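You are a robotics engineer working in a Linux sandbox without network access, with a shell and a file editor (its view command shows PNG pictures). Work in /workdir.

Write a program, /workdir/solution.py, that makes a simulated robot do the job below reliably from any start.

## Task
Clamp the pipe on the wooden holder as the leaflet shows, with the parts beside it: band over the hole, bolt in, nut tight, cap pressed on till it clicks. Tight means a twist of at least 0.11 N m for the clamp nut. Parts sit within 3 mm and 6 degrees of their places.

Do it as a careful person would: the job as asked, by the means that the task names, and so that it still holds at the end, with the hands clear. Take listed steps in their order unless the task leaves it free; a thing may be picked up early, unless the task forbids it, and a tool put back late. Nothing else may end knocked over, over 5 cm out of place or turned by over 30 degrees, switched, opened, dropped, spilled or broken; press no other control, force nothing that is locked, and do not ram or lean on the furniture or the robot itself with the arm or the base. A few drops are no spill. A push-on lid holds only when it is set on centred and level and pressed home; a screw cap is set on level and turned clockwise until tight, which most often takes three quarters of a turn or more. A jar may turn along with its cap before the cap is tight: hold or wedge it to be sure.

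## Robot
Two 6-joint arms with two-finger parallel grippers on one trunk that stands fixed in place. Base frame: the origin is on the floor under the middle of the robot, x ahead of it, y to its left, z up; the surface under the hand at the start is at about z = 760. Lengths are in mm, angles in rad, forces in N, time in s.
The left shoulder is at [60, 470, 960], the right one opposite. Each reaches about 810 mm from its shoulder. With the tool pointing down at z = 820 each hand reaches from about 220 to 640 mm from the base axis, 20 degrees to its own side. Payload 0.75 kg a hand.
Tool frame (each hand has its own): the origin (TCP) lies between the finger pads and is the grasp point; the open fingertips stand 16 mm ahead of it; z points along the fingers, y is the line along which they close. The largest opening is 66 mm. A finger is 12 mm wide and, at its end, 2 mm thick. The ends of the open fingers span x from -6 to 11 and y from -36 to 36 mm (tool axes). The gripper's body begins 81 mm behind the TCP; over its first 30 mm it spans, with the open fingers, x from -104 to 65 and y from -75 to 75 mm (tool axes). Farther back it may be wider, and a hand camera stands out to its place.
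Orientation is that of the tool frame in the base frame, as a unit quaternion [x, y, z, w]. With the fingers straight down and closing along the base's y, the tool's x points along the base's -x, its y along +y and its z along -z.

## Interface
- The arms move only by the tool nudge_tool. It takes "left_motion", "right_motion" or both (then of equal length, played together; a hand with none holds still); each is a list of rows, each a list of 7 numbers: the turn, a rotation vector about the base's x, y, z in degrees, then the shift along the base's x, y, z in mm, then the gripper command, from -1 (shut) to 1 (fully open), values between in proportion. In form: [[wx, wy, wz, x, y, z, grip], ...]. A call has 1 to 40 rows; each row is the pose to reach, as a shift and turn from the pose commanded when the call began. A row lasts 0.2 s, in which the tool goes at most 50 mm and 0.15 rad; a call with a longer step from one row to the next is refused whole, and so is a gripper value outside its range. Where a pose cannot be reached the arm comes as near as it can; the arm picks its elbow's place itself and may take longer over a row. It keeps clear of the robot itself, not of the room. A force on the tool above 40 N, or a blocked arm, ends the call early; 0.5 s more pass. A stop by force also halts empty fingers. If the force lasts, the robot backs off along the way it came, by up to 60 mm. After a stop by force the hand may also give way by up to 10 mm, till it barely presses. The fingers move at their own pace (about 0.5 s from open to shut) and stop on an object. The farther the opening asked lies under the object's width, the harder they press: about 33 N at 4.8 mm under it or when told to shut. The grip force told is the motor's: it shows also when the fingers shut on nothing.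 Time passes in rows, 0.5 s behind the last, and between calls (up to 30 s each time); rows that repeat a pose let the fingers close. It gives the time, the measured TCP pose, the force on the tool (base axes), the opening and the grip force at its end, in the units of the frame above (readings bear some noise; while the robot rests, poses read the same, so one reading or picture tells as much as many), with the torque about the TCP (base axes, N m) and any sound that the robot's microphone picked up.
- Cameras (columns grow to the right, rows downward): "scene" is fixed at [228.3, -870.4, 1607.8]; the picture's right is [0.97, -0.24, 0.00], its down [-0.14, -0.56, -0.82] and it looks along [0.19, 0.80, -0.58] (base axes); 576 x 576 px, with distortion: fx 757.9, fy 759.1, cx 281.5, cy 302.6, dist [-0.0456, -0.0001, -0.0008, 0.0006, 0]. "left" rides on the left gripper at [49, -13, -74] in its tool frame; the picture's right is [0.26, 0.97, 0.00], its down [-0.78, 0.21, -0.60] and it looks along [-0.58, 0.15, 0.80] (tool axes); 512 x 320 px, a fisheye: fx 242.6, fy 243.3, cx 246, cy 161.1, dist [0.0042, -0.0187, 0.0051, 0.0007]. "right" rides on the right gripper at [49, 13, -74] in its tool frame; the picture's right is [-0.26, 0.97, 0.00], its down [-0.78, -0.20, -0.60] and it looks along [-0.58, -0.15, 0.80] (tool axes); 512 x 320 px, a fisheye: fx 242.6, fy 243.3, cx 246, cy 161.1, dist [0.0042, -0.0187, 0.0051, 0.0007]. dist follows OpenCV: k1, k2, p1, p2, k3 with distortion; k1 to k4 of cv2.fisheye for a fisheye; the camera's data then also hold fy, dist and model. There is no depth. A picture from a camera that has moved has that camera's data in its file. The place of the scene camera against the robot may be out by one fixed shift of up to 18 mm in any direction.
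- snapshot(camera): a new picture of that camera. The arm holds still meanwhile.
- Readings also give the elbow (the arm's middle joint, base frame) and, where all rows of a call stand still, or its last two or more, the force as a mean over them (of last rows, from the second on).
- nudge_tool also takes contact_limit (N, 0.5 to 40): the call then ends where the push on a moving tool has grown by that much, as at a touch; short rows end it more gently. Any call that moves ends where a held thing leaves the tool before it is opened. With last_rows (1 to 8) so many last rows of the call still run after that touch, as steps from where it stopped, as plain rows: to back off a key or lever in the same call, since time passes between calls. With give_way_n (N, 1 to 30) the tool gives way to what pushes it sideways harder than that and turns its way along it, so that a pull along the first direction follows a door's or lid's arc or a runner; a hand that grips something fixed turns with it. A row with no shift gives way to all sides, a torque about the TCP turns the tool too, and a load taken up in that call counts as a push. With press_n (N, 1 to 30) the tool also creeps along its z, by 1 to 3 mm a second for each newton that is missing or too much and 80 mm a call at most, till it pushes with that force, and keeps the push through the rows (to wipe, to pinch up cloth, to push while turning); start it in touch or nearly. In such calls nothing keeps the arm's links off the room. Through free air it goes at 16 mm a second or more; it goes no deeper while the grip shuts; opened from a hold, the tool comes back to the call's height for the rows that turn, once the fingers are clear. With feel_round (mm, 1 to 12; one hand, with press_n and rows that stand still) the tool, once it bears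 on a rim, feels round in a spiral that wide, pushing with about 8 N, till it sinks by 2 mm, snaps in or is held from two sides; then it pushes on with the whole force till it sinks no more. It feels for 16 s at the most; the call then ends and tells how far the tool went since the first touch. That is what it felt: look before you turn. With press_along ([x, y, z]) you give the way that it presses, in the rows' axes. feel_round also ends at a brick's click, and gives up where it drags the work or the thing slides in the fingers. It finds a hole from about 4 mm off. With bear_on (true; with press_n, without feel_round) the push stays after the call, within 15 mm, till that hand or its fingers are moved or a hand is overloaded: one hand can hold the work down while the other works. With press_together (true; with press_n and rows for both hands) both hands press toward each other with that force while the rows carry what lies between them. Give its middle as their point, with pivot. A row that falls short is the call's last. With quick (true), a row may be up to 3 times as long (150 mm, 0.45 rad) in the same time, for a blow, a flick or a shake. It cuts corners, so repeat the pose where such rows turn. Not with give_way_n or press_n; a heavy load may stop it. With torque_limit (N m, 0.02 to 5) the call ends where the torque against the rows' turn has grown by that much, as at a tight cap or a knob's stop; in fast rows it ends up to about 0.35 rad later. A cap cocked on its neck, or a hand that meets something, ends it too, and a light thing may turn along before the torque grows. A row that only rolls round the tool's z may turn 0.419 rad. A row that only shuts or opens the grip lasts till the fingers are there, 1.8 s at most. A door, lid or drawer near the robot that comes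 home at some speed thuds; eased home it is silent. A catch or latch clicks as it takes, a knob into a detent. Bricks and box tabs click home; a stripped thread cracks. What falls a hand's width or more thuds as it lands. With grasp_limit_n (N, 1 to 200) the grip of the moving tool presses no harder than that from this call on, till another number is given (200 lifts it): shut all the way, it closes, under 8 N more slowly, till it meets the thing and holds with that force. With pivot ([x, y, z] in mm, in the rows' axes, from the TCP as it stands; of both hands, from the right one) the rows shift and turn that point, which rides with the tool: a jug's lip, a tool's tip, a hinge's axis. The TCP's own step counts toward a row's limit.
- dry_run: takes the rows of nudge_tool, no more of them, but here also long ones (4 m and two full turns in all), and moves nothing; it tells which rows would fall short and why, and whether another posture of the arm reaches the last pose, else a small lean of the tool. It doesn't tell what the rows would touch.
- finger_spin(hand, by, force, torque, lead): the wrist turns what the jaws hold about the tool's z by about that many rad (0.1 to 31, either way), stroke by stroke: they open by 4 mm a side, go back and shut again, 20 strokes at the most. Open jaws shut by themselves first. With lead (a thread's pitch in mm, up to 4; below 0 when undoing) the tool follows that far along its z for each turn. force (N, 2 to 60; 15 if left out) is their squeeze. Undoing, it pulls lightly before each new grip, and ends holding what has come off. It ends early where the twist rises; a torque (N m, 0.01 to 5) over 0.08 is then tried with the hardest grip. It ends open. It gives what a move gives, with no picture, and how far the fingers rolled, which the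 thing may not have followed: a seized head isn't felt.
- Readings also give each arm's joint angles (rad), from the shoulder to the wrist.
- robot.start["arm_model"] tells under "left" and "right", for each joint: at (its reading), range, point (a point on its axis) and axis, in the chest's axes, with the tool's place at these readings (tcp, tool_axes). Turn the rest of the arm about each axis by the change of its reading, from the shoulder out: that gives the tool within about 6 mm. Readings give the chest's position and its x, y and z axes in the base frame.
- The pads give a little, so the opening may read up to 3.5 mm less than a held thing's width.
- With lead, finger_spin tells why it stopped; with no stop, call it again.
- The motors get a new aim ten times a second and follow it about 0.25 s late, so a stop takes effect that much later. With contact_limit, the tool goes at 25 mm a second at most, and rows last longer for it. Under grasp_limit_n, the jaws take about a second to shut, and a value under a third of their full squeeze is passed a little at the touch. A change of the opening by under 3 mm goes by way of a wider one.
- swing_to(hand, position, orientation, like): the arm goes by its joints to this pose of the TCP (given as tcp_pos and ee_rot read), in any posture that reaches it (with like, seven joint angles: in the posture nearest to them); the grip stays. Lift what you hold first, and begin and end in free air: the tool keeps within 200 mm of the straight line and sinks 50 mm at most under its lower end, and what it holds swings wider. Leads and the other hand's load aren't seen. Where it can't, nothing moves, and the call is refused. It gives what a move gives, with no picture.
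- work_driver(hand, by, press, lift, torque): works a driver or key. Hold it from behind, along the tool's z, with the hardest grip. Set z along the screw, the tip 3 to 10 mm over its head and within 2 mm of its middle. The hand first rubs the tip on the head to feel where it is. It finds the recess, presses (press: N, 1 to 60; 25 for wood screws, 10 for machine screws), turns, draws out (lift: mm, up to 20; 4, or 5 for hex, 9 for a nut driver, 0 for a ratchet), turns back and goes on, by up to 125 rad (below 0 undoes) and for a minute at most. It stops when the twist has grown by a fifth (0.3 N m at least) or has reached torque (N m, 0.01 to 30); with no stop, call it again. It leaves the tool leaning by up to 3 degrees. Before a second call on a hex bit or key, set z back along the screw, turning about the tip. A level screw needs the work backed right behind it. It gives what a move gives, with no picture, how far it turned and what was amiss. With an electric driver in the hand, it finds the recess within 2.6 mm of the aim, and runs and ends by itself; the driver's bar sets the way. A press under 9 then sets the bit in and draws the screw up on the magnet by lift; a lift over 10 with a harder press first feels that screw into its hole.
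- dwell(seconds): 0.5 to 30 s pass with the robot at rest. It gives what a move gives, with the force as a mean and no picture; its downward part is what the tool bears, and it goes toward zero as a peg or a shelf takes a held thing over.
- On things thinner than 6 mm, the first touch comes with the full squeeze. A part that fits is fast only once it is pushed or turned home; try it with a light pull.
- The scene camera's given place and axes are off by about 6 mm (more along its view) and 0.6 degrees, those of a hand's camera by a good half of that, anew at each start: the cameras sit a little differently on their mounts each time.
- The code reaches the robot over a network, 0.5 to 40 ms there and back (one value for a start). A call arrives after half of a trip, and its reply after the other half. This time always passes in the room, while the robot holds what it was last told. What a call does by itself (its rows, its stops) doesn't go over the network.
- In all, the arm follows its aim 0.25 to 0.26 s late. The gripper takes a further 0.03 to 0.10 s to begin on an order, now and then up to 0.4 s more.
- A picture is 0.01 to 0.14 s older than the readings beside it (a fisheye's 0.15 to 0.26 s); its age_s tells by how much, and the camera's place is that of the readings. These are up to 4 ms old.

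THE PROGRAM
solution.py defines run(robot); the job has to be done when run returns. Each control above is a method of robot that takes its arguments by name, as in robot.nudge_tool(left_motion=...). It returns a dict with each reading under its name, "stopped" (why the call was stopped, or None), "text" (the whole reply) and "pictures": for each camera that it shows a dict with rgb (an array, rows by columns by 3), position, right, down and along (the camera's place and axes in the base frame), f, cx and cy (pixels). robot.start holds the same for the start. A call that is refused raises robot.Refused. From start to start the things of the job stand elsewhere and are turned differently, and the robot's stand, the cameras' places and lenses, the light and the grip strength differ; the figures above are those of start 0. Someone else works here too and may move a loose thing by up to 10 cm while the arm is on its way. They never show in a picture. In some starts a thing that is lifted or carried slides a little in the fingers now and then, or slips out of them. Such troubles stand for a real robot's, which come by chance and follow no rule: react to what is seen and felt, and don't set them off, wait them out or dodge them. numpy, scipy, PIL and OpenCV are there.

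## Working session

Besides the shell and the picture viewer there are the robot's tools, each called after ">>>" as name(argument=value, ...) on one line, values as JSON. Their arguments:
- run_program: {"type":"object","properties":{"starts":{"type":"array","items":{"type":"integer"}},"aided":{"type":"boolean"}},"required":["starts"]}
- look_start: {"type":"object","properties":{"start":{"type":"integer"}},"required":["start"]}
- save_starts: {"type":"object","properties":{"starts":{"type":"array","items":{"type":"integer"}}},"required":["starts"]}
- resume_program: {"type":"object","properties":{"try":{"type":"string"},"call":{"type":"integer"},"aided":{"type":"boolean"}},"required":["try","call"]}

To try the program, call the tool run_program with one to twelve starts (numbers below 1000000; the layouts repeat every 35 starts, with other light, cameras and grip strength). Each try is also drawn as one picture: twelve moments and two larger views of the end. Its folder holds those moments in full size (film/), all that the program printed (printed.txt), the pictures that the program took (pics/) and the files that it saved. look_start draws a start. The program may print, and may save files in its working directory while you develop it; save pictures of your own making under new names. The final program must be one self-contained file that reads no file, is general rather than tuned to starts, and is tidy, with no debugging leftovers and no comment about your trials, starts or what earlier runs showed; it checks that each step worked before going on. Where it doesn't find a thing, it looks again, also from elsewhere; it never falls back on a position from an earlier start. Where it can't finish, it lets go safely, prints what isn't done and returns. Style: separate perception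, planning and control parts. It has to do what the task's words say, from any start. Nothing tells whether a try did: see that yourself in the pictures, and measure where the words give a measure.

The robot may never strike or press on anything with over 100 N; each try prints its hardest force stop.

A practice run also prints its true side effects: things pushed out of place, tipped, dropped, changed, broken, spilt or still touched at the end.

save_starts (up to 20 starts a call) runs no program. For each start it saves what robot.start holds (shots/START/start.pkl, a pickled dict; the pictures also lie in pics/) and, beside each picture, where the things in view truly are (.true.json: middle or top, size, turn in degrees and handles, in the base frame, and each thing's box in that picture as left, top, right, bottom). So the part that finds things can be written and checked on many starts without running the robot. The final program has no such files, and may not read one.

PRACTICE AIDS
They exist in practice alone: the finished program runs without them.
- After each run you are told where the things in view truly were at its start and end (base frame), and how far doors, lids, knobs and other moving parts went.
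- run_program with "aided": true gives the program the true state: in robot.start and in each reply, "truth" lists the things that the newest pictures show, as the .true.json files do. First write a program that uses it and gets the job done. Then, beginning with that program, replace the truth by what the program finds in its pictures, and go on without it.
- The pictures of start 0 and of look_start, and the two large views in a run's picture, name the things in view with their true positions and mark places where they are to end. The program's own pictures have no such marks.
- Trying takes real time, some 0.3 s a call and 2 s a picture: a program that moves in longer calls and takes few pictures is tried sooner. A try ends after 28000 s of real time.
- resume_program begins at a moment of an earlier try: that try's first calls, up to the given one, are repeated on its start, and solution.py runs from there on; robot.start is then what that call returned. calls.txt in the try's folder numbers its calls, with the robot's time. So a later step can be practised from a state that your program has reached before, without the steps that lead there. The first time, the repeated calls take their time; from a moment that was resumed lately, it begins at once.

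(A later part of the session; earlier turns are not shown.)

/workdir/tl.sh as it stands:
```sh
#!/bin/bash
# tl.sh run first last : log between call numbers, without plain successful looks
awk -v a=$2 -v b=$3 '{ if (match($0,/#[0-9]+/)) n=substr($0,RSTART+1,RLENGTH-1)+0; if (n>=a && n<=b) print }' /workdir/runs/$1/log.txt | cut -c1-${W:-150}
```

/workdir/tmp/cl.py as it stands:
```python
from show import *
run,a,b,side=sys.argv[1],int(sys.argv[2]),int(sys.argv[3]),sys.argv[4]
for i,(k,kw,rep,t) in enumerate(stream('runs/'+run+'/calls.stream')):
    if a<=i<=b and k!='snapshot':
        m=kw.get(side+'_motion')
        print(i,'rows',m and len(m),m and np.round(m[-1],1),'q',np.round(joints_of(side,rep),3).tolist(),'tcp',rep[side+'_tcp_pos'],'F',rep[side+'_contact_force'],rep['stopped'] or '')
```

```bash
cd /workdir; W=140 ./tl.sh 021_start11 143 200 | grep -v " l band ok"; W=140 ./tl.sh 021_start11 357 544 | grep -v " band \| settle" | grep -v "^  #4[5-7]"
```

```text
  #143 step l (-2.7 0.5 -2.8)(0.2 -2.0 -0.1) F(0 -0 -5) tip(-49.3 -39.3 63.1)
  #145 r band ok 0.38 n207 d0.1/2 (-0.1 -40.2 49.3) r4.5 y0 E(1.3 -0.6 0.6) T t1 y0
  #144 l bolt ok 0.41 n37 d0.2/0 (-50.8 -39.5 37.8) t2 y-0 E(1.1 -0.8 -0.2) T t3 y-7 slip(-0 1 -0 1 1 0)
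  #145 r bolt ok 0.36 n49 d0.2/0 (-50.8 -39.5 37.6) t2 y-0 E(1.0 -0.8 -0.4) T t3 y-7 slip(-0 1 -0 1 0 0)
  #146 step l (-3.3 0.7 1.2)(0.1 -3.7 0.0) F(2 -2 -4) tip(-42.4 -39.3 67.2)
  #148 r band ok 0.32 n195 d0.1/1 (-0.0 -39.9 49.3) r11.4 y-0 E(1.6 -0.2 0.5) T t8 y0
  #147 l bolt ok 0.41 n32 d0.1/1 (-43.1 -39.6 41.6) t4 y0 E(1.2 -0.7 -0.4) T t4 y-7 slip(-0 1 -1 1 0 0)
  #148 r bolt NO 0.21 n46 d0.0/0 (-43.1 -39.6 41.6) t4 y0 E(1.2 -0.7 -0.4) T t4 y-7 slip(-0 1 -1 1 0 0)
CARRY_BAND  #148 t534
  #149 line l (-1.5 -3.3 -0.2)(-0.3 0.2 -0.1) F(9 -7 -2) tip(-42.0 -4.0 67.0)
  #151 r band ok 0.31 n208 d0.1/0 (0.0 -3.9 49.3) r8.2 y-0 E(1.5 -0.1 0.6) T t6 y0
  #150 l bolt NO 0.25 n32 d0.0/0 (-44.8 -3.4 40.9) t0 y-0 E(1.6 -0.6 -0.1) T t1 y-7 slip(-0 1 -1 1 0 0)
  #151 r bolt ok 0.33 n47 d0.2/0 (-44.9 -3.4 40.8) t0 y-0 E(1.4 -0.7 -0.2) T t1 y-7 slip(-0 1 -1 1 0 0)
  #152 settle l True n1 q2 1.41 (-0.8 -0.0 -0.1)(0.6 0.1 -0.3) F(4 -3 0)
  #154 r band ok 0.35 n205 d0.1/0 (-0.0 -0.7 49.3) r7.1 y-0 E(1.4 0.1 0.3) T t3 y0
  #153 l bolt ok 0.30 n34 d0.4/1 (-44.9 -0.3 39.8) t1 y-0 E(2.6 -0.8 -0.2) T t0 y-7 slip(-0 1 -0 1 1 0)
  #154 r bolt ok 0.32 n47 d0.1/0 (-44.9 -0.3 39.9) t1 y-0 E(2.6 -0.8 -0.1) T t0 y-7 slip(-0 1 -0 1 1 0)
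SEAT_BOLT  #154 t553
  #155 step l (-2.6 -1.2 0.5)(0.7 -0.8 -0.0) F(0 -0 -1) tip(-36.8 -0.6 65.3)
  #156 step l (-2.0 -1.1 0.8)(0.8 -2.0 0.2) F(3 -2 -0) tip(-32.7 -0.6 65.4)
  #157 step l (-1.5 -0.8 0.8)(0.9 -2.0 0.2) F(-5 3 2) tip(-32.6 -0.2 63.8)
LEAVE  #157 t562
  #162 r band ok 0.37 n220 d0.1/1 (0.0 0.4 49.3) r0.8 y-0 E(1.3 0.1 -0.5) T t0 y0
  #161 l bolt ok 0.36 n56 d0.2/0 (-42.5 0.3 38.6) t1 y-0 E(1.0 -0.0 0.6) T t0 y-5
Setback: the bolt is not home.
FREE_HANDS  #162 t569
TAKE_STOCK bolt #165 t582
  #168 l bolt ok 0.28 n57 d0.4/1 (-42.2 0.7 38.2) t1 y-0 E(1.2 0.6 0.2) T t0 y-5
  #170 l bolt ok 0.40 n57 d0.3/1 (-42.3 0.3 38.1) t0 y-0 E(1.0 -0.1 0.1) T t0 y-5
  #172 l bolt ok 0.23 n52 d0.2/1 (-41.3 -0.5 36.8) t1 y-0 E(1.7 -0.8 -1.2) T t0 y-5
  #172 review {'band': np.True_, 'bolt': np.True_}
FIT_BOLT  #172 t602
  #172 plan bolt ('left', 0, False)
PICK left bolt #172 t602
  #175 l bolt ok 0.34 n53 d0.9/1 (-41.6 -0.1 37.4) t1 y-0 E(1.5 -0.3 -0.7) T t0 y-5
  #177 l bolt ok 0.29 n54 d0.4/0 (-41.8 0.1 37.6) t0 y-0 E(1.4 -0.1 -0.4) T t0 y-5
  #180 l bolt ok 0.30 n54 d0.3/0 (-41.9 0.2 37.8) t0 y-0 E(1.4 -0.0 -0.2) T t0 y-5
  #181 settle l True n1 q2 1.39 (-0.8 -0.5 2.0)(0.2 -0.2 -0.2) F(0 0 -1)
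  #182 step l (0.7 -0.4 1.1)(0.5 -0.2 -0.2) F(-0 0 2) tip(-38.7 -0.1 64.4)
  #183 settle l True n1 q2 1.40 (0.1 -0.4 -0.1)(0.3 -0.2 -0.0) F(5 -4 1)
  #184 set_gap l 7.5 f 23.3
  #187 line l (-0.1 -0.1 0.0)(-0.0 -0.0 -0.0) F(4 -2 -5) tip(-39.4 0.0 64.8)
SQUARE_NECK  #187 t650
  #188 line l (1.5 -1.0 1.7)(-0.3 -0.5 -0.5) F(7 -3 -2) tip(-37.9 -1.0 66.5)
  #190 r band ok 0.28 n212 d0.4/0 (0.1 -0.7 49.4) r9.3 y-0 E(1.6 0.0 0.0) T t8 y0
  #189 l bolt ok 0.33 n27 d0.6/1 (-40.5 -1.2 41.6) t2 y-1 E(1.5 -0.1 -0.4) T t0 y0 slip(-1 0 -0 -1 -0 -0)
  #190 r bolt ok 0.28 n50 d0.2/0 (-40.6 -1.1 41.8) t2 y-1 E(1.4 -0.1 -0.2) T t0 y0 slip(-1 0 0 -0 -0 -0)
CARRY_BAND  #190 t665
  #191 settle l True n1 q2 1.40 (-0.4 0.3 -0.6)(-0.9 -1.1 -0.3) F(-3 2 1)
  #193 r band ok 0.29 n211 d0.2/1 (0.1 -0.5 49.4) r7.1 y0 E(1.5 0.2 1.3) T t1 y0
  #192 l bolt ok 0.31 n27 d0.1/0 (-39.8 -0.9 39.3) t2 y-0 E(2.2 -0.9 1.2) T t0 y0 slip(-1 0 -0 -1 -0 0)
  #193 r bolt ok 0.27 n51 d0.7/0 (-40.0 -0.9 39.9) t2 y-0 E(2.0 -1.0 1.9) T t0 y0 slip(-1 0 0 -0 -1 0)
SEAT_BOLT  #193 t673
  #194 step l (-1.5 0.8 0.2)(-0.6 -2.1 0.1) F(-1 1 -1) tip(-34.6 -0.0 63.6)
  #195 step l (-2.3 1.1 0.9)(-0.5 -2.8 0.1) F(-4 2 -2) tip(-31.9 0.2 64.0)
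  #196 step l (-1.5 0.9 1.6)(-0.5 -2.8 -0.1) F(-4 2 3) tip(-31.6 0.1 63.2)
LEAVE  #196 t684
  #200 l bolt ok 0.21 n51 d0.2/0 (-39.6 0.4 38.6) t1 y-0 E(-3.2 0.1 0.6) T t0 y0
FIT_CAP  #357 t1228
INSPECT cap #357 t1228
  #360 r cap ok 0.51 n65 d1.5/0 (-149.8 -312.2 0.7) t0 y1 E(-0.6 -1.5 1.2) T t0 y-91
  #360 plan cap ('right', 11, False)
PICK right cap #360 t1246
  #363 r cap ok 0.58 n61 d2.7/0 (-149.1 -312.3 0.7) t0 y-14 E(0.1 -1.6 1.2) T t0 y-91
  #365 r cap ok 0.63 n58 d0.4/0 (-149.1 -312.4 0.7) t0 y-14 E(0.1 -1.7 1.2) T t0 y-91
  #368 r cap ok 0.69 n56 d0.2/0 (-149.2 -312.3 0.7) t0 y-15 E(0.1 -1.5 1.2) T t0 y-91
  #373 step r (1.1 0.3 -1.7)(0.3 0.5 -0.2) F(-8 -6 2) tip(-151.6 -311.1 9.5)
  #379 set_gap r 32.1 f 22.9
  #381 r cap ok 0.60 n46 d0.7/2 (-147.5 -310.6 34.5) t2 y-15 E(-0.2 -2.5 0.0) T t1 y-92 slip(-0 1 -0 -2 0 -0)
SLIP_ON  #381 t1282
  #384 r cap ok 0.33 n21 d0.5/2 (3.5 -95.1 54.0) t76 y134 E(0.3 -4.5 1.1) T t78 y23 slip(-0 1 -0 -3 2 -0)
  #387 r cap ok 0.37 n21 d0.1/0 (2.5 -95.3 51.0) t76 y134 E(0.4 -4.7 1.2) T t77 y23 slip(-0 1 -0 -3 2 -0)
  #388 l cap ok 0.35 n77 d1.7/2 (2.8 -94.4 49.9) t75 y134 E(0.7 -3.7 0.5) T t77 y23 slip(-1 1 -1 -2 3 -0)
  #389 line r (-0.2 2.1 -1.2)(-0.5 -0.3 0.6) F(-8 -7 4) tip(0.9 -96.1 54.1)
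  #390 r cap ok 0.38 n22 d0.2/1 (-0.1 -86.3 53.3) t77 y136 E(1.3 -3.8 -0.6) T t80 y22 slip(-1 1 -1 -2 3 -0)
  #391 l cap ok 0.36 n73 d0.6/0 (0.1 -85.9 53.0) t77 y136 E(1.5 -3.3 -0.9) T t80 y22 slip(-1 1 -1 -2 3 -0)
  #399 line r (5.8 -5.8 -6.2)(-0.9 -0.4 0.4) F(-15 -19 13) tip(6.8 -79.3 41.6)
  #400 r cap NO 0.14 n22 d0.0/0 (5.7 -68.1 43.4) t89 y136 E(4.1 3.1 -4.4) T t100 y-2 slip(-1 2 -1 -2 3 -0)
  #401 l cap NO 0.11 n44 d0.0/0 (5.7 -68.1 43.4) t89 y136 E(4.1 3.1 -4.4) T t100 y-2 slip(-1 2 -1 -2 3 -0)
  #400 r cap NO 0.21 n34 d0.0/0 (5.7 -68.1 43.4) t89 y136 E(4.1 3.1 -4.4) T t100 y-2 slip(-1 2 -1 -2 3 -0)
  #401 l cap ok 0.36 n48 d5.8/9 (2.0 -71.7 46.2) t84 y143 E(2.2 -0.2 -0.4) T t100 y-2 slip(3 2 2 7 1 -0)
  #402 line r (0.8 2.4 -1.1)(-0.2 0.0 0.6) F(10 6 -8) tip(4.4 -97.0 50.8)
  #403 r cap NO 0.21 n21 d0.0/0 (1.3 -88.5 54.3) t77 y135 E(2.8 -0.9 0.4) T t90 y4 slip(3 2 1 7 1 -0)
  #404 l cap ok 0.38 n66 d2.3/8 (-0.0 -89.1 56.1) t83 y140 E(2.8 -1.7 0.8) T t90 y4 slip(5 2 2 7 -7 -1)
  #405 line r (0.9 3.4 0.7)(-0.2 -0.1 0.4) F(-5 -12 3) tip(5.0 -93.6 52.0)
  #406 r cap ok 0.31 n40 d1.9/5 (0.1 -84.0 56.0) t81 y136 E(1.5 -0.6 0.1) T t84 y9 slip(7 2 2 4 -10 -1)
  #407 l cap ok 0.37 n72 d0.6/1 (0.5 -84.1 56.5) t82 y135 E(1.8 -0.8 0.4) T t84 y9 slip(7 2 2 3 -10 -1)
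  #415 line r (8.7 -8.8 -8.1)(-1.3 0.9 -0.6) F(-7 -16 6) tip(14.0 -80.7 35.3)
  #416 r cap NO 0.12 n30 d0.0/0 (9.6 -71.9 41.5) t89 y134 E(3.7 2.3 -0.3) T t111 y-17 slip(7 2 2 3 -10 -1)
  #417 l cap ok 0.28 n47 d0.6/0 (9.3 -72.4 41.6) t89 y133 E(3.3 1.8 -0.2) T t111 y-17 slip(7 2 2 3 -10 -1)
  #418 line r (6.6 -1.7 -1.3)(-0.5 -0.2 -0.0) F(2 5 -6) tip(12.1 -102.6 49.7)
  #419 r cap NO 0.10 n41 d0.0/0 (6.4 -93.2 52.9) t76 y135 E(2.6 0.3 -1.9) T t99 y5 slip(7 2 2 3 -10 -1)
  #420 l cap NO 0.19 n74 d0.0/0 (6.4 -93.2 52.9) t76 y135 E(2.6 0.3 -1.9) T t99 y5 slip(7 2 2 3 -10 -1)
  #419 r cap NO 0.18 n22 d0.0/0 (6.4 -93.2 52.9) t76 y135 E(2.6 0.3 -1.9) T t99 y5 slip(7 2 2 3 -10 -1)
  #420 l cap ok 0.52 n55 d9.6/31 (0.8 -94.9 60.5) t99 y155 E(1.8 -0.7 0.4) T t99 y5 slip(15 1 6 2 -40 -2)
  #421 nudge_tool: right hand out of reach, approached as far as the arm can: row 7 (row 7: joint 2 at its end (1 is at the shoulder); short
  #421 line r (2.1 -1.7 -0.7)(13.3 2.7 13.0) F(1 -1 2) tip(9.5 -105.1 48.5)
  #422 r cap ok 0.34 n36 d1.9/2 (0.4 -95.4 57.5) t90 y145 E(2.2 -2.0 0.5) T t90 y13 slip(14 1 8 1 -38 -3)
  #423 l cap ok 0.33 n78 d0.3/0 (0.1 -95.5 57.3) t90 y145 E(2.0 -2.0 0.3) T t90 y13 slip(14 2 8 1 -39 -2)
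  #424 nudge_tool: right hand out of reach, approached as far as the arm can: row 1 (row 1: joint 2 at its end (1 is at the shoulder); short
  #425 nudge_tool: right hand out of reach, approached as far as the arm can: row 1 (row 1: joint 2 at its end (1 is at the shoulder); short
  #426 nudge_tool: right hand out of reach, approached as far as the arm can: row 1 (row 1: joint 2 at its end (1 is at the shoulder); short
  #427 nudge_tool: right hand out of reach, approached as far as the arm can: row 1 (row 1: joint 2 at its end (1 is at the shoulder); short
  #428 nudge_tool: right hand out of reach, approached as far as the arm can: row 1 (row 1: joint 2 at its end (1 is at the shoulder); short
  #429 nudge_tool: right hand out of reach, approached as far as the arm can: row 1 (row 1: joint 2 at its end (1 is at the shoulder); short
  #430 nudge_tool: right hand out of reach, approached as far as the arm can: row 1 (row 1: joint 2 at its end (1 is at the shoulder); short
  #431 nudge_tool: right hand out of reach, approached as far as the arm can: row 1 (row 1: joint 2 at its end (1 is at the shoulder); short
  #432 line r (8.6 15.1 69.3)(16.3 0.8 18.9) F(-7 -10 2) tip(16.9 -59.4 110.2)
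  #433 r cap ok 0.31 n36 d0.3/0 (5.6 -53.8 121.1) t106 y156 E(2.2 -1.3 0.4) T t106 y-10 slip(14 2 8 1 -39 -2)
  #434 l cap ok 0.48 n88 d0.6/1 (5.4 -53.7 121.6) t106 y157 E(2.2 -1.2 0.9) T t106 y-10 slip(15 2 8 2 -39 -2)
  #435 line r (9.7 9.7 65.3)(15.6 0.3 19.0) F(3 5 -1) tip(18.1 -60.6 106.1)
PRESS_CAP  #435 t1478
  #436 nudge_tool: right hand out of reach, approached as far as the arm can: row 1 (row 1: joint 2 at its end (1 is at the shoulder); short
  #436 push (0 11 0) F(4 6 -0) tip(11.7 -53.0 111.2) lead(76 -5 73 -75 -2 63)
  #437 push (0 18 0) F(8 12 -3) tip(-23.9 -32.0 99.6) lead(80 16 0 -75 26 63)
  #438 push (0 24 0) F(11 15 -8) tip(-48.8 -11.0 115.3) lead(104 13 -20 -107 26 78)
  #439 nudge_tool: stopped in row 6 (right hand): the force on the tool passed its limit at 40 N (the readings are from after the stop) (han
  #439 push (0 31 0) F(5 6 -0) tip(-53.0 -6.6 115.8) lead(0 2 3 2 -5 -2)
  #440 push (0 38 0) F(-3 -29 -6) tip(-55.0 -4.9 116.2) lead(125 -18 -4 37 -25 -4)
Setback: the cap did not click.
FREE_HANDS  #440 t1487
BACK_OUT  #441 t1489
  #443 line r (0.1 -0.1 -4.5)(-0.6 -0.2 -0.0) F(3 6 -7) tip(-62.1 -99.9 150.5)
LAY_ASIDE right #443 t1497
PUT_DOWN right #443 t1497
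  #446 r cap ok 0.42 n36 d0.5/0 (11.6 -292.1 38.6) t89 y30 E(0.3 -2.2 0.7) T t88 y-59 slip(15 2 8 2 -39 -2)
  #447 line r (-0.2 1.0 -2.3)(0.0 0.6 0.2) F(0 0 3) tip(1.8 -298.1 9.3)
  #448 line r (1.2 2.2 2.2)(0.6 -0.3 0.1) F(-6 -5 4) tip(3.0 -295.9 4.8)
TAKE_STOCK cap #453 t1525
FIT_CAP  #459 t1540
INSPECT cap #459 t1540
PICK right cap #463 t1553
  #481 set_gap r 31.9 f 23.1
  #483 r cap ok 0.56 n37 d1.7/1 (10.3 -287.5 52.4) t89 y31 E(-0.0 -2.8 -0.3) T t89 y-59 slip(-0 1 -1 -0 1 0)
PUT_DOWN right #483 t1579
  #485 r cap ok 0.58 n39 d0.3/0 (-182.2 -137.3 42.3) t90 y90 E(1.0 -1.1 0.4) T t90 y0 slip(-0 1 -1 -1 1 0)
  #486 line r (-1.4 -1.7 -1.1)(-0.5 0.2 0.0) F(-1 1 2) tip(-181.8 -151.2 14.8)
  #487 line r (-1.2 -1.1 1.9)(-0.2 0.4 0.1) F(-4 -5 7) tip(-183.0 -152.3 8.9)
  MOVED cap [340.0, 60.0, 777.0] -> [329.0, 60.0, 777.0] 0.0 90 at #490
INSPECT cap #490 t1594
  #493 l cap ok 0.44 n90 d7.0/1 (-187.1 -136.7 16.9) t90 y89 E(1.0 -0.5 -0.1) T t90 y0
  #493 plan cap ('left', 2, False)
PICK left cap #493 t1605
  #496 l cap ok 0.48 n90 d1.0/0 (-187.1 -136.6 16.9) t90 y-91 E(1.0 -0.4 -0.1) T t90 y0
  #498 l cap ok 0.44 n90 d0.3/0 (-187.0 -136.5 16.9) t90 y-91 E(1.2 -0.3 -0.1) T t90 y0
  #501 l cap ok 0.40 n89 d0.2/0 (-186.9 -136.6 16.9) t90 y-91 E(1.2 -0.4 -0.1) T t90 y0
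  #506 step l (0.3 3.1 -0.2)(0.6 -0.6 0.0) F(-3 5 2) tip(-186.8 -149.9 9.4)
  #512 set_gap l 32.3 f 22.8
  #514 l cap ok 0.45 n64 d1.3/1 (-185.5 -133.6 53.1) t92 y-90 E(1.7 -0.4 0.7) T t91 y-1 slip(-1 1 -1 0 1 -0)
SLIP_ON  #514 t1628
  #516 l cap ok 0.40 n64 d0.5/1 (-0.6 -96.5 56.5) t77 y-75 E(0.6 -1.0 0.4) T t77 y16 slip(0 1 -0 1 1 -0)
  #519 l cap ok 0.42 n64 d0.4/0 (-1.1 -96.1 54.0) t78 y-75 E(1.1 -0.6 -0.1) T t77 y16 slip(0 1 -0 1 1 -0)
  #520 r cap ok 0.46 n56 d0.2/0 (-1.2 -96.0 54.1) t78 y-75 E(1.0 -0.5 0.1) T t77 y16 slip(0 1 -0 1 1 -0)
  #521 line l (-0.5 0.3 1.1)(0.4 -0.4 -0.1) F(9 -8 -3) tip(1.5 -102.8 53.1)
  #522 l cap ok 0.41 n59 d0.1/0 (-0.6 -88.0 56.3) t77 y-75 E(0.7 -0.5 0.3) T t77 y17 slip(0 1 -0 1 1 -0)
  #523 r cap ok 0.45 n55 d0.1/0 (-0.6 -88.0 56.4) t77 y-75 E(0.7 -0.5 0.3) T t77 y17 slip(0 1 -0 1 1 -0)
  #531 line l (-0.3 1.0 0.4)(0.1 -0.1 0.0) F(-7 7 2) tip(1.7 -76.0 43.7)
  #532 l cap ok 0.37 n42 d0.3/1 (-0.5 -62.5 49.9) t91 y-74 E(1.0 -0.2 -0.3) T t90 y1 slip(0 1 -0 0 2 -0)
  #533 r cap ok 0.45 n57 d0.3/0 (-0.5 -62.4 50.1) t91 y-74 E(1.0 -0.2 -0.1) T t90 y1 slip(0 1 -0 0 2 -0)
  #534 line l (-0.9 -3.1 0.5)(0.1 -0.7 -0.1) F(12 -11 -5) tip(1.1 -75.5 43.8)
PRESS_CAP  #534 t1679
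  #535 nudge_tool: heard: snap
  #535 push (0 11 0) F(3 -14 2) tip(1.8 -74.2 43.9) lead(74 7 8 7 13 7)
LEAVE  #535 t1681
  #539 l cap ok 0.43 n69 d0.8/0 (-0.3 -60.1 50.2) t90 y0 E(1.0 0.1 0.2) T t90 y0
  #540 r cap ok 0.42 n66 d0.1/0 (-0.3 -60.2 50.1) t90 y0 E(1.0 0.0 0.0) T t90 y0
FREE_HANDS  #540 t1690
The pipe is clamped.
END calls 544 wall 1707 cpu 131 mem 212 {'nudge_tool': (366, 1332), 'snapshot': (178, 235)}
```

```bash
cd /workdir; ./py tmp/cl.py 021_start11 382 402 right | cut -c1-170; W=140 ./tl.sh 021_start14 310 354 | grep -v " band "; SC=3 COLS=4 ./py show.py runs/021_start11 387,388,390,391,400,401,403,404 "cap:(0,0,5)"
```

```text
382 rows 40 [ 24.5 -94.7 122.6 126.9 197.5  34.1  -1. ] q [0.866, 0.997, 0.867, 0.307, 0.41, -1.536] tcp [511.2, 97.8, 860.5] F [0.8, 1.9, 3.2] 
383 rows 4 [ -0.2  -0.1  -0.3  -0.2  -2.1 -35.4  -1. ] q [0.866, 1.058, 0.873, 0.365, 0.346, -1.597] tcp [511.0, 98.1, 824.4] F [0.7, 0.0, 1.8] 
385 rows None None q [0.866, 1.058, 0.874, 0.365, 0.346, -1.597] tcp [510.8, 97.9, 823.8] F [0.6, 0.6, 2.7] 
386 rows None None q [0.867, 1.059, 0.876, 0.367, 0.346, -1.597] tcp [510.1, 97.8, 821.6] F [0.2, 0.2, 2.6] 
389 rows 3 [ 2.5 -0.   1.9  3.9  7.   6.1 -1. ] q [0.864, 1.075, 0.85, 0.508, 0.354, -1.738] tcp [507.9, 105.5, 824.5] F [-8.4, -6.6, 4.0] 
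392 rows 1 [ 0.7 -0.4  0.6 -1.8  6.3  9.1 -1. ] q [0.86, 1.08, 0.827, 0.531, 0.365, -1.759] tcp [510.2, 108.2, 830.5] F [-9.6, -9.3, 2.2] 
393 rows 2 [-0.8  0.9  0.2  0.4 -1.   0.7 -1. ] q [0.859, 1.086, 0.798, 0.489, 0.396, -1.717] tcp [511.3, 108.5, 833.7] F [-5.1, -5.3, 2.1] 
394 rows 2 [-1.3  0.7  0.1  0.4 -1.1  1.1 -1. ] q [0.859, 1.086, 0.777, 0.435, 0.44, -1.665] tcp [510.7, 107.3, 835.5] F [-5.4, -6.2, 1.6] 
395 rows 2 [ 0.2  0.1  0.1 -1.8 -1.  -6.7 -1. ] q [0.859, 1.089, 0.777, 0.459, 0.433, -1.686] tcp [510.4, 108.6, 834.5] F [-1.1, -1.6, 3.3] 
396 rows 1 [-0.   0.   0.2  0.   0.6 -0.1 -1. ] q [0.859, 1.093, 0.777, 0.461, 0.433, -1.686] tcp [510.0, 108.3, 832.2] F [-4.7, -6.4, 3.5] 
397 rows 2 [-0.7  0.3 -0.2  2.   0.6  7.1 -1. ] q [0.857, 1.098, 0.742, 0.429, 0.475, -1.655] tcp [510.7, 108.6, 836.2] F [-8.5, -8.4, 2.0] 
398 rows 2 [ 0.2  0.3  0.4 -1.6 -0.3 -6.9 -1. ] q [0.857, 1.098, 0.744, 0.438, 0.468, -1.665] tcp [511.1, 108.7, 836.4] F [0.7, 0.4, 2.7] 
399 rows 26 [ 14.9  -1.7  -1.1   1.2  20.7 -13.7  -1. ] q [0.846, 1.169, 0.833, 1.398, 0.269, -2.532] tcp [513.2, 121.7, 809.0] F [-14.7, -19.2, 12.8] 
402 rows 8 [ -6.7  -0.7  -7.5  -2.2 -19.5  21.4  -1. ] q [0.887, 1.061, 0.951, 0.532, 0.143, -1.66] tcp [509.9, 105.6, 819.8] F [9.9, 6.0, -8.3] 
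FIT_CAP  #310 t1053
INSPECT cap #310 t1053
  #313 r cap ok 0.56 n65 d1.9/0 (-152.6 -232.9 0.7) t0 y2 E(-0.4 -3.2 1.2) T t0 y133
  #313 plan cap ('left', 4, False)
PICK left cap #313 t1065
  #318 l cap ok 0.47 n66 d2.8/0 (-152.7 -231.3 0.7) t0 y17 E(-0.5 -1.7 1.2) T t0 y133
  #320 l cap ok 0.30 n66 d0.6/0 (-152.6 -231.2 0.7) t0 y17 E(-0.3 -1.6 1.2) T t0 y133
  #323 l cap NO 0.25 n65 d0.0/0 (-152.6 -231.2 0.7) t0 y17 E(-0.3 -1.6 1.2) T t0 y133
  #326 settle l True n3 q2 0.98 (-0.5 0.4 -2.2)(0.2 -0.4 0.5) F(2 -7 -2)
  #327 step l (-1.5 0.2 1.1)(0.2 -1.1 0.5) F(-0 1 3) tip(-147.5 -229.1 15.5)
  #329 settle l True n2 q2 0.98 (-1.6 0.4 0.2)(0.4 -0.4 0.3) F(0 -2 -1)
  #330 set_gap l 32.7 f 25.2
  #332 l cap ok 0.46 n44 d2.3/4 (-152.7 -228.8 36.2) t4 y17 E(-0.2 -1.7 0.7) T t0 y134 slip(1 2 0 1 -4 -0)
SLIP_ON  #332 t1100
  #334 l cap ok 0.56 n43 d0.4/1 (-1.4 -98.0 55.3) t77 y-45 E(0.1 -1.5 1.4) T t79 y32 slip(1 2 0 1 -3 -0)
  #337 r holder ok 0.44 n369 d3.1/0 
  #336 l cap ok 0.57 n43 d0.1/0 (-0.9 -98.4 55.2) t77 y-44 E(-0.5 -1.8 1.3) T t79 y33 slip(1 2 0 1 -3 -0)
  #337 r cap ok 0.42 n31 d0.3/0 (-0.9 -98.4 55.1) t77 y-44 E(-0.4 -1.8 1.1) T t79 y33 slip(1 2 0 1 -3 -0)
  #338 line l (-1.7 -0.5 -0.4)(-0.5 -0.0 0.2) F(12 -16 -4) tip(2.6 -101.8 53.9)
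  #339 l cap ok 0.57 n43 d0.1/0 (-1.7 -88.9 54.4) t76 y-45 E(-0.3 -1.3 1.6) T t78 y33 slip(1 2 0 1 -3 -0)
  #340 r cap ok 0.38 n29 d0.3/0 (-1.6 -88.9 54.2) t77 y-45 E(-0.2 -1.3 1.3) T t78 y33 slip(1 2 0 1 -3 -0)
  #342 settle l True n2 q2 0.71 (-0.4 -0.4 -1.6)(0.3 -0.5 -0.3) F(-4 7 -2)
  #343 line l (-1.4 -3.2 0.5)(-0.6 -0.3 -0.8) F(-5 6 3) tip(2.9 -79.0 46.3)
  #344 l cap ok 0.42 n43 d0.1/0 (-1.0 -66.7 50.2) t89 y-45 E(0.1 -1.5 0.4) T t91 y-2 slip(1 2 0 1 -3 -0)
  #345 r cap ok 0.26 n24 d0.2/0 (-1.1 -66.7 50.3) t89 y-45 E(0.1 -1.5 0.5) T t91 y-2 slip(1 2 0 1 -3 -0)
  #346 line l (-1.3 -5.0 1.3)(-0.7 -0.6 -1.1) F(13 -18 -6) tip(3.0 -76.2 47.2)
PRESS_CAP  #346 t1153
  #347 nudge_tool: heard: snap
  #347 push (-0 11 0) F(4 -22 1) tip(3.3 -74.0 46.8) lead(71 16 -10 4 20 9)
LEAVE  #347 t1156
  #351 l cap ok 0.42 n52 d0.5/2 (-0.2 -61.5 50.2) t89 y-1 E(0.8 -1.3 0.5) T t90 y0
  #352 r cap ok 0.26 n55 d0.1/0 (-0.2 -61.5 50.3) t89 y-1 E(0.8 -1.3 0.6) T t90 y0
FREE_HANDS  #352 t1163
The pipe is clamped.
END calls 354 wall 1177 cpu 87 mem 194 {'nudge_tool': (227, 915), 'snapshot': (127, 165)}
```

View /workdir/tmp/a.png

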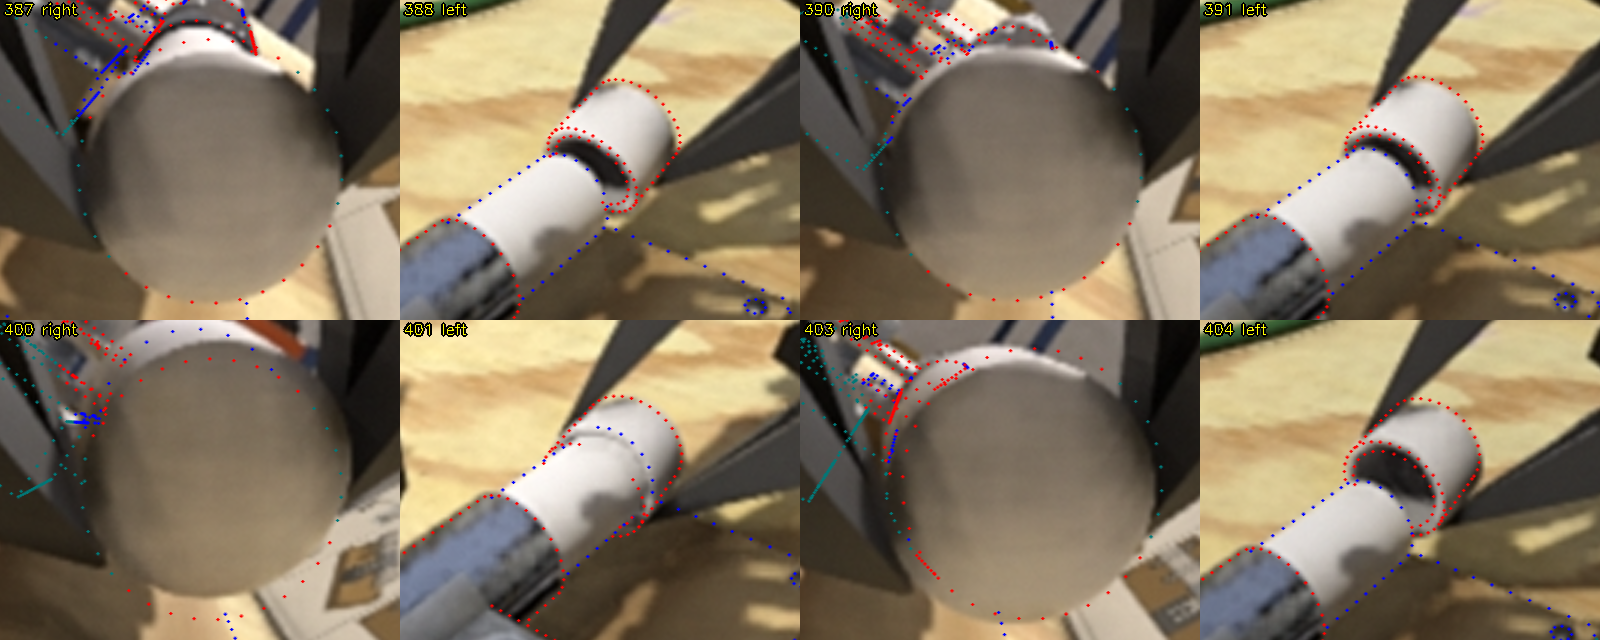

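```bash
cd /workdir; ls; wc -l src/*.py
```

```text
__pycache__
build.py
dev.py
holder_true.json
hooks.py
leaflet_true.json
lib0.py
lint.py
mont.py
pics
py
runs
shots
show.py
solution.py
src
start0
tl.sh
tmp
vis0.py
x1.py
x2.py
x3.py
x4.py
x5.py
x6.py
x7.py
x8.py
    95 src/a_geometry.py
   394 src/b_fit.py
   165 src/c_models.py
    61 src/d_kinematics.py
   114 src/e_belief.py
   205 src/f_eyes.py
   136 src/g_search.py
   155 src/h_plan.py
   203 src/i_grasp.py
   218 src/k_control.py
   126 src/m_handling.py
   155 src/m_scout.py
   120 src/m_spanner.py
   438 src/n_job.py
  2585 total
```

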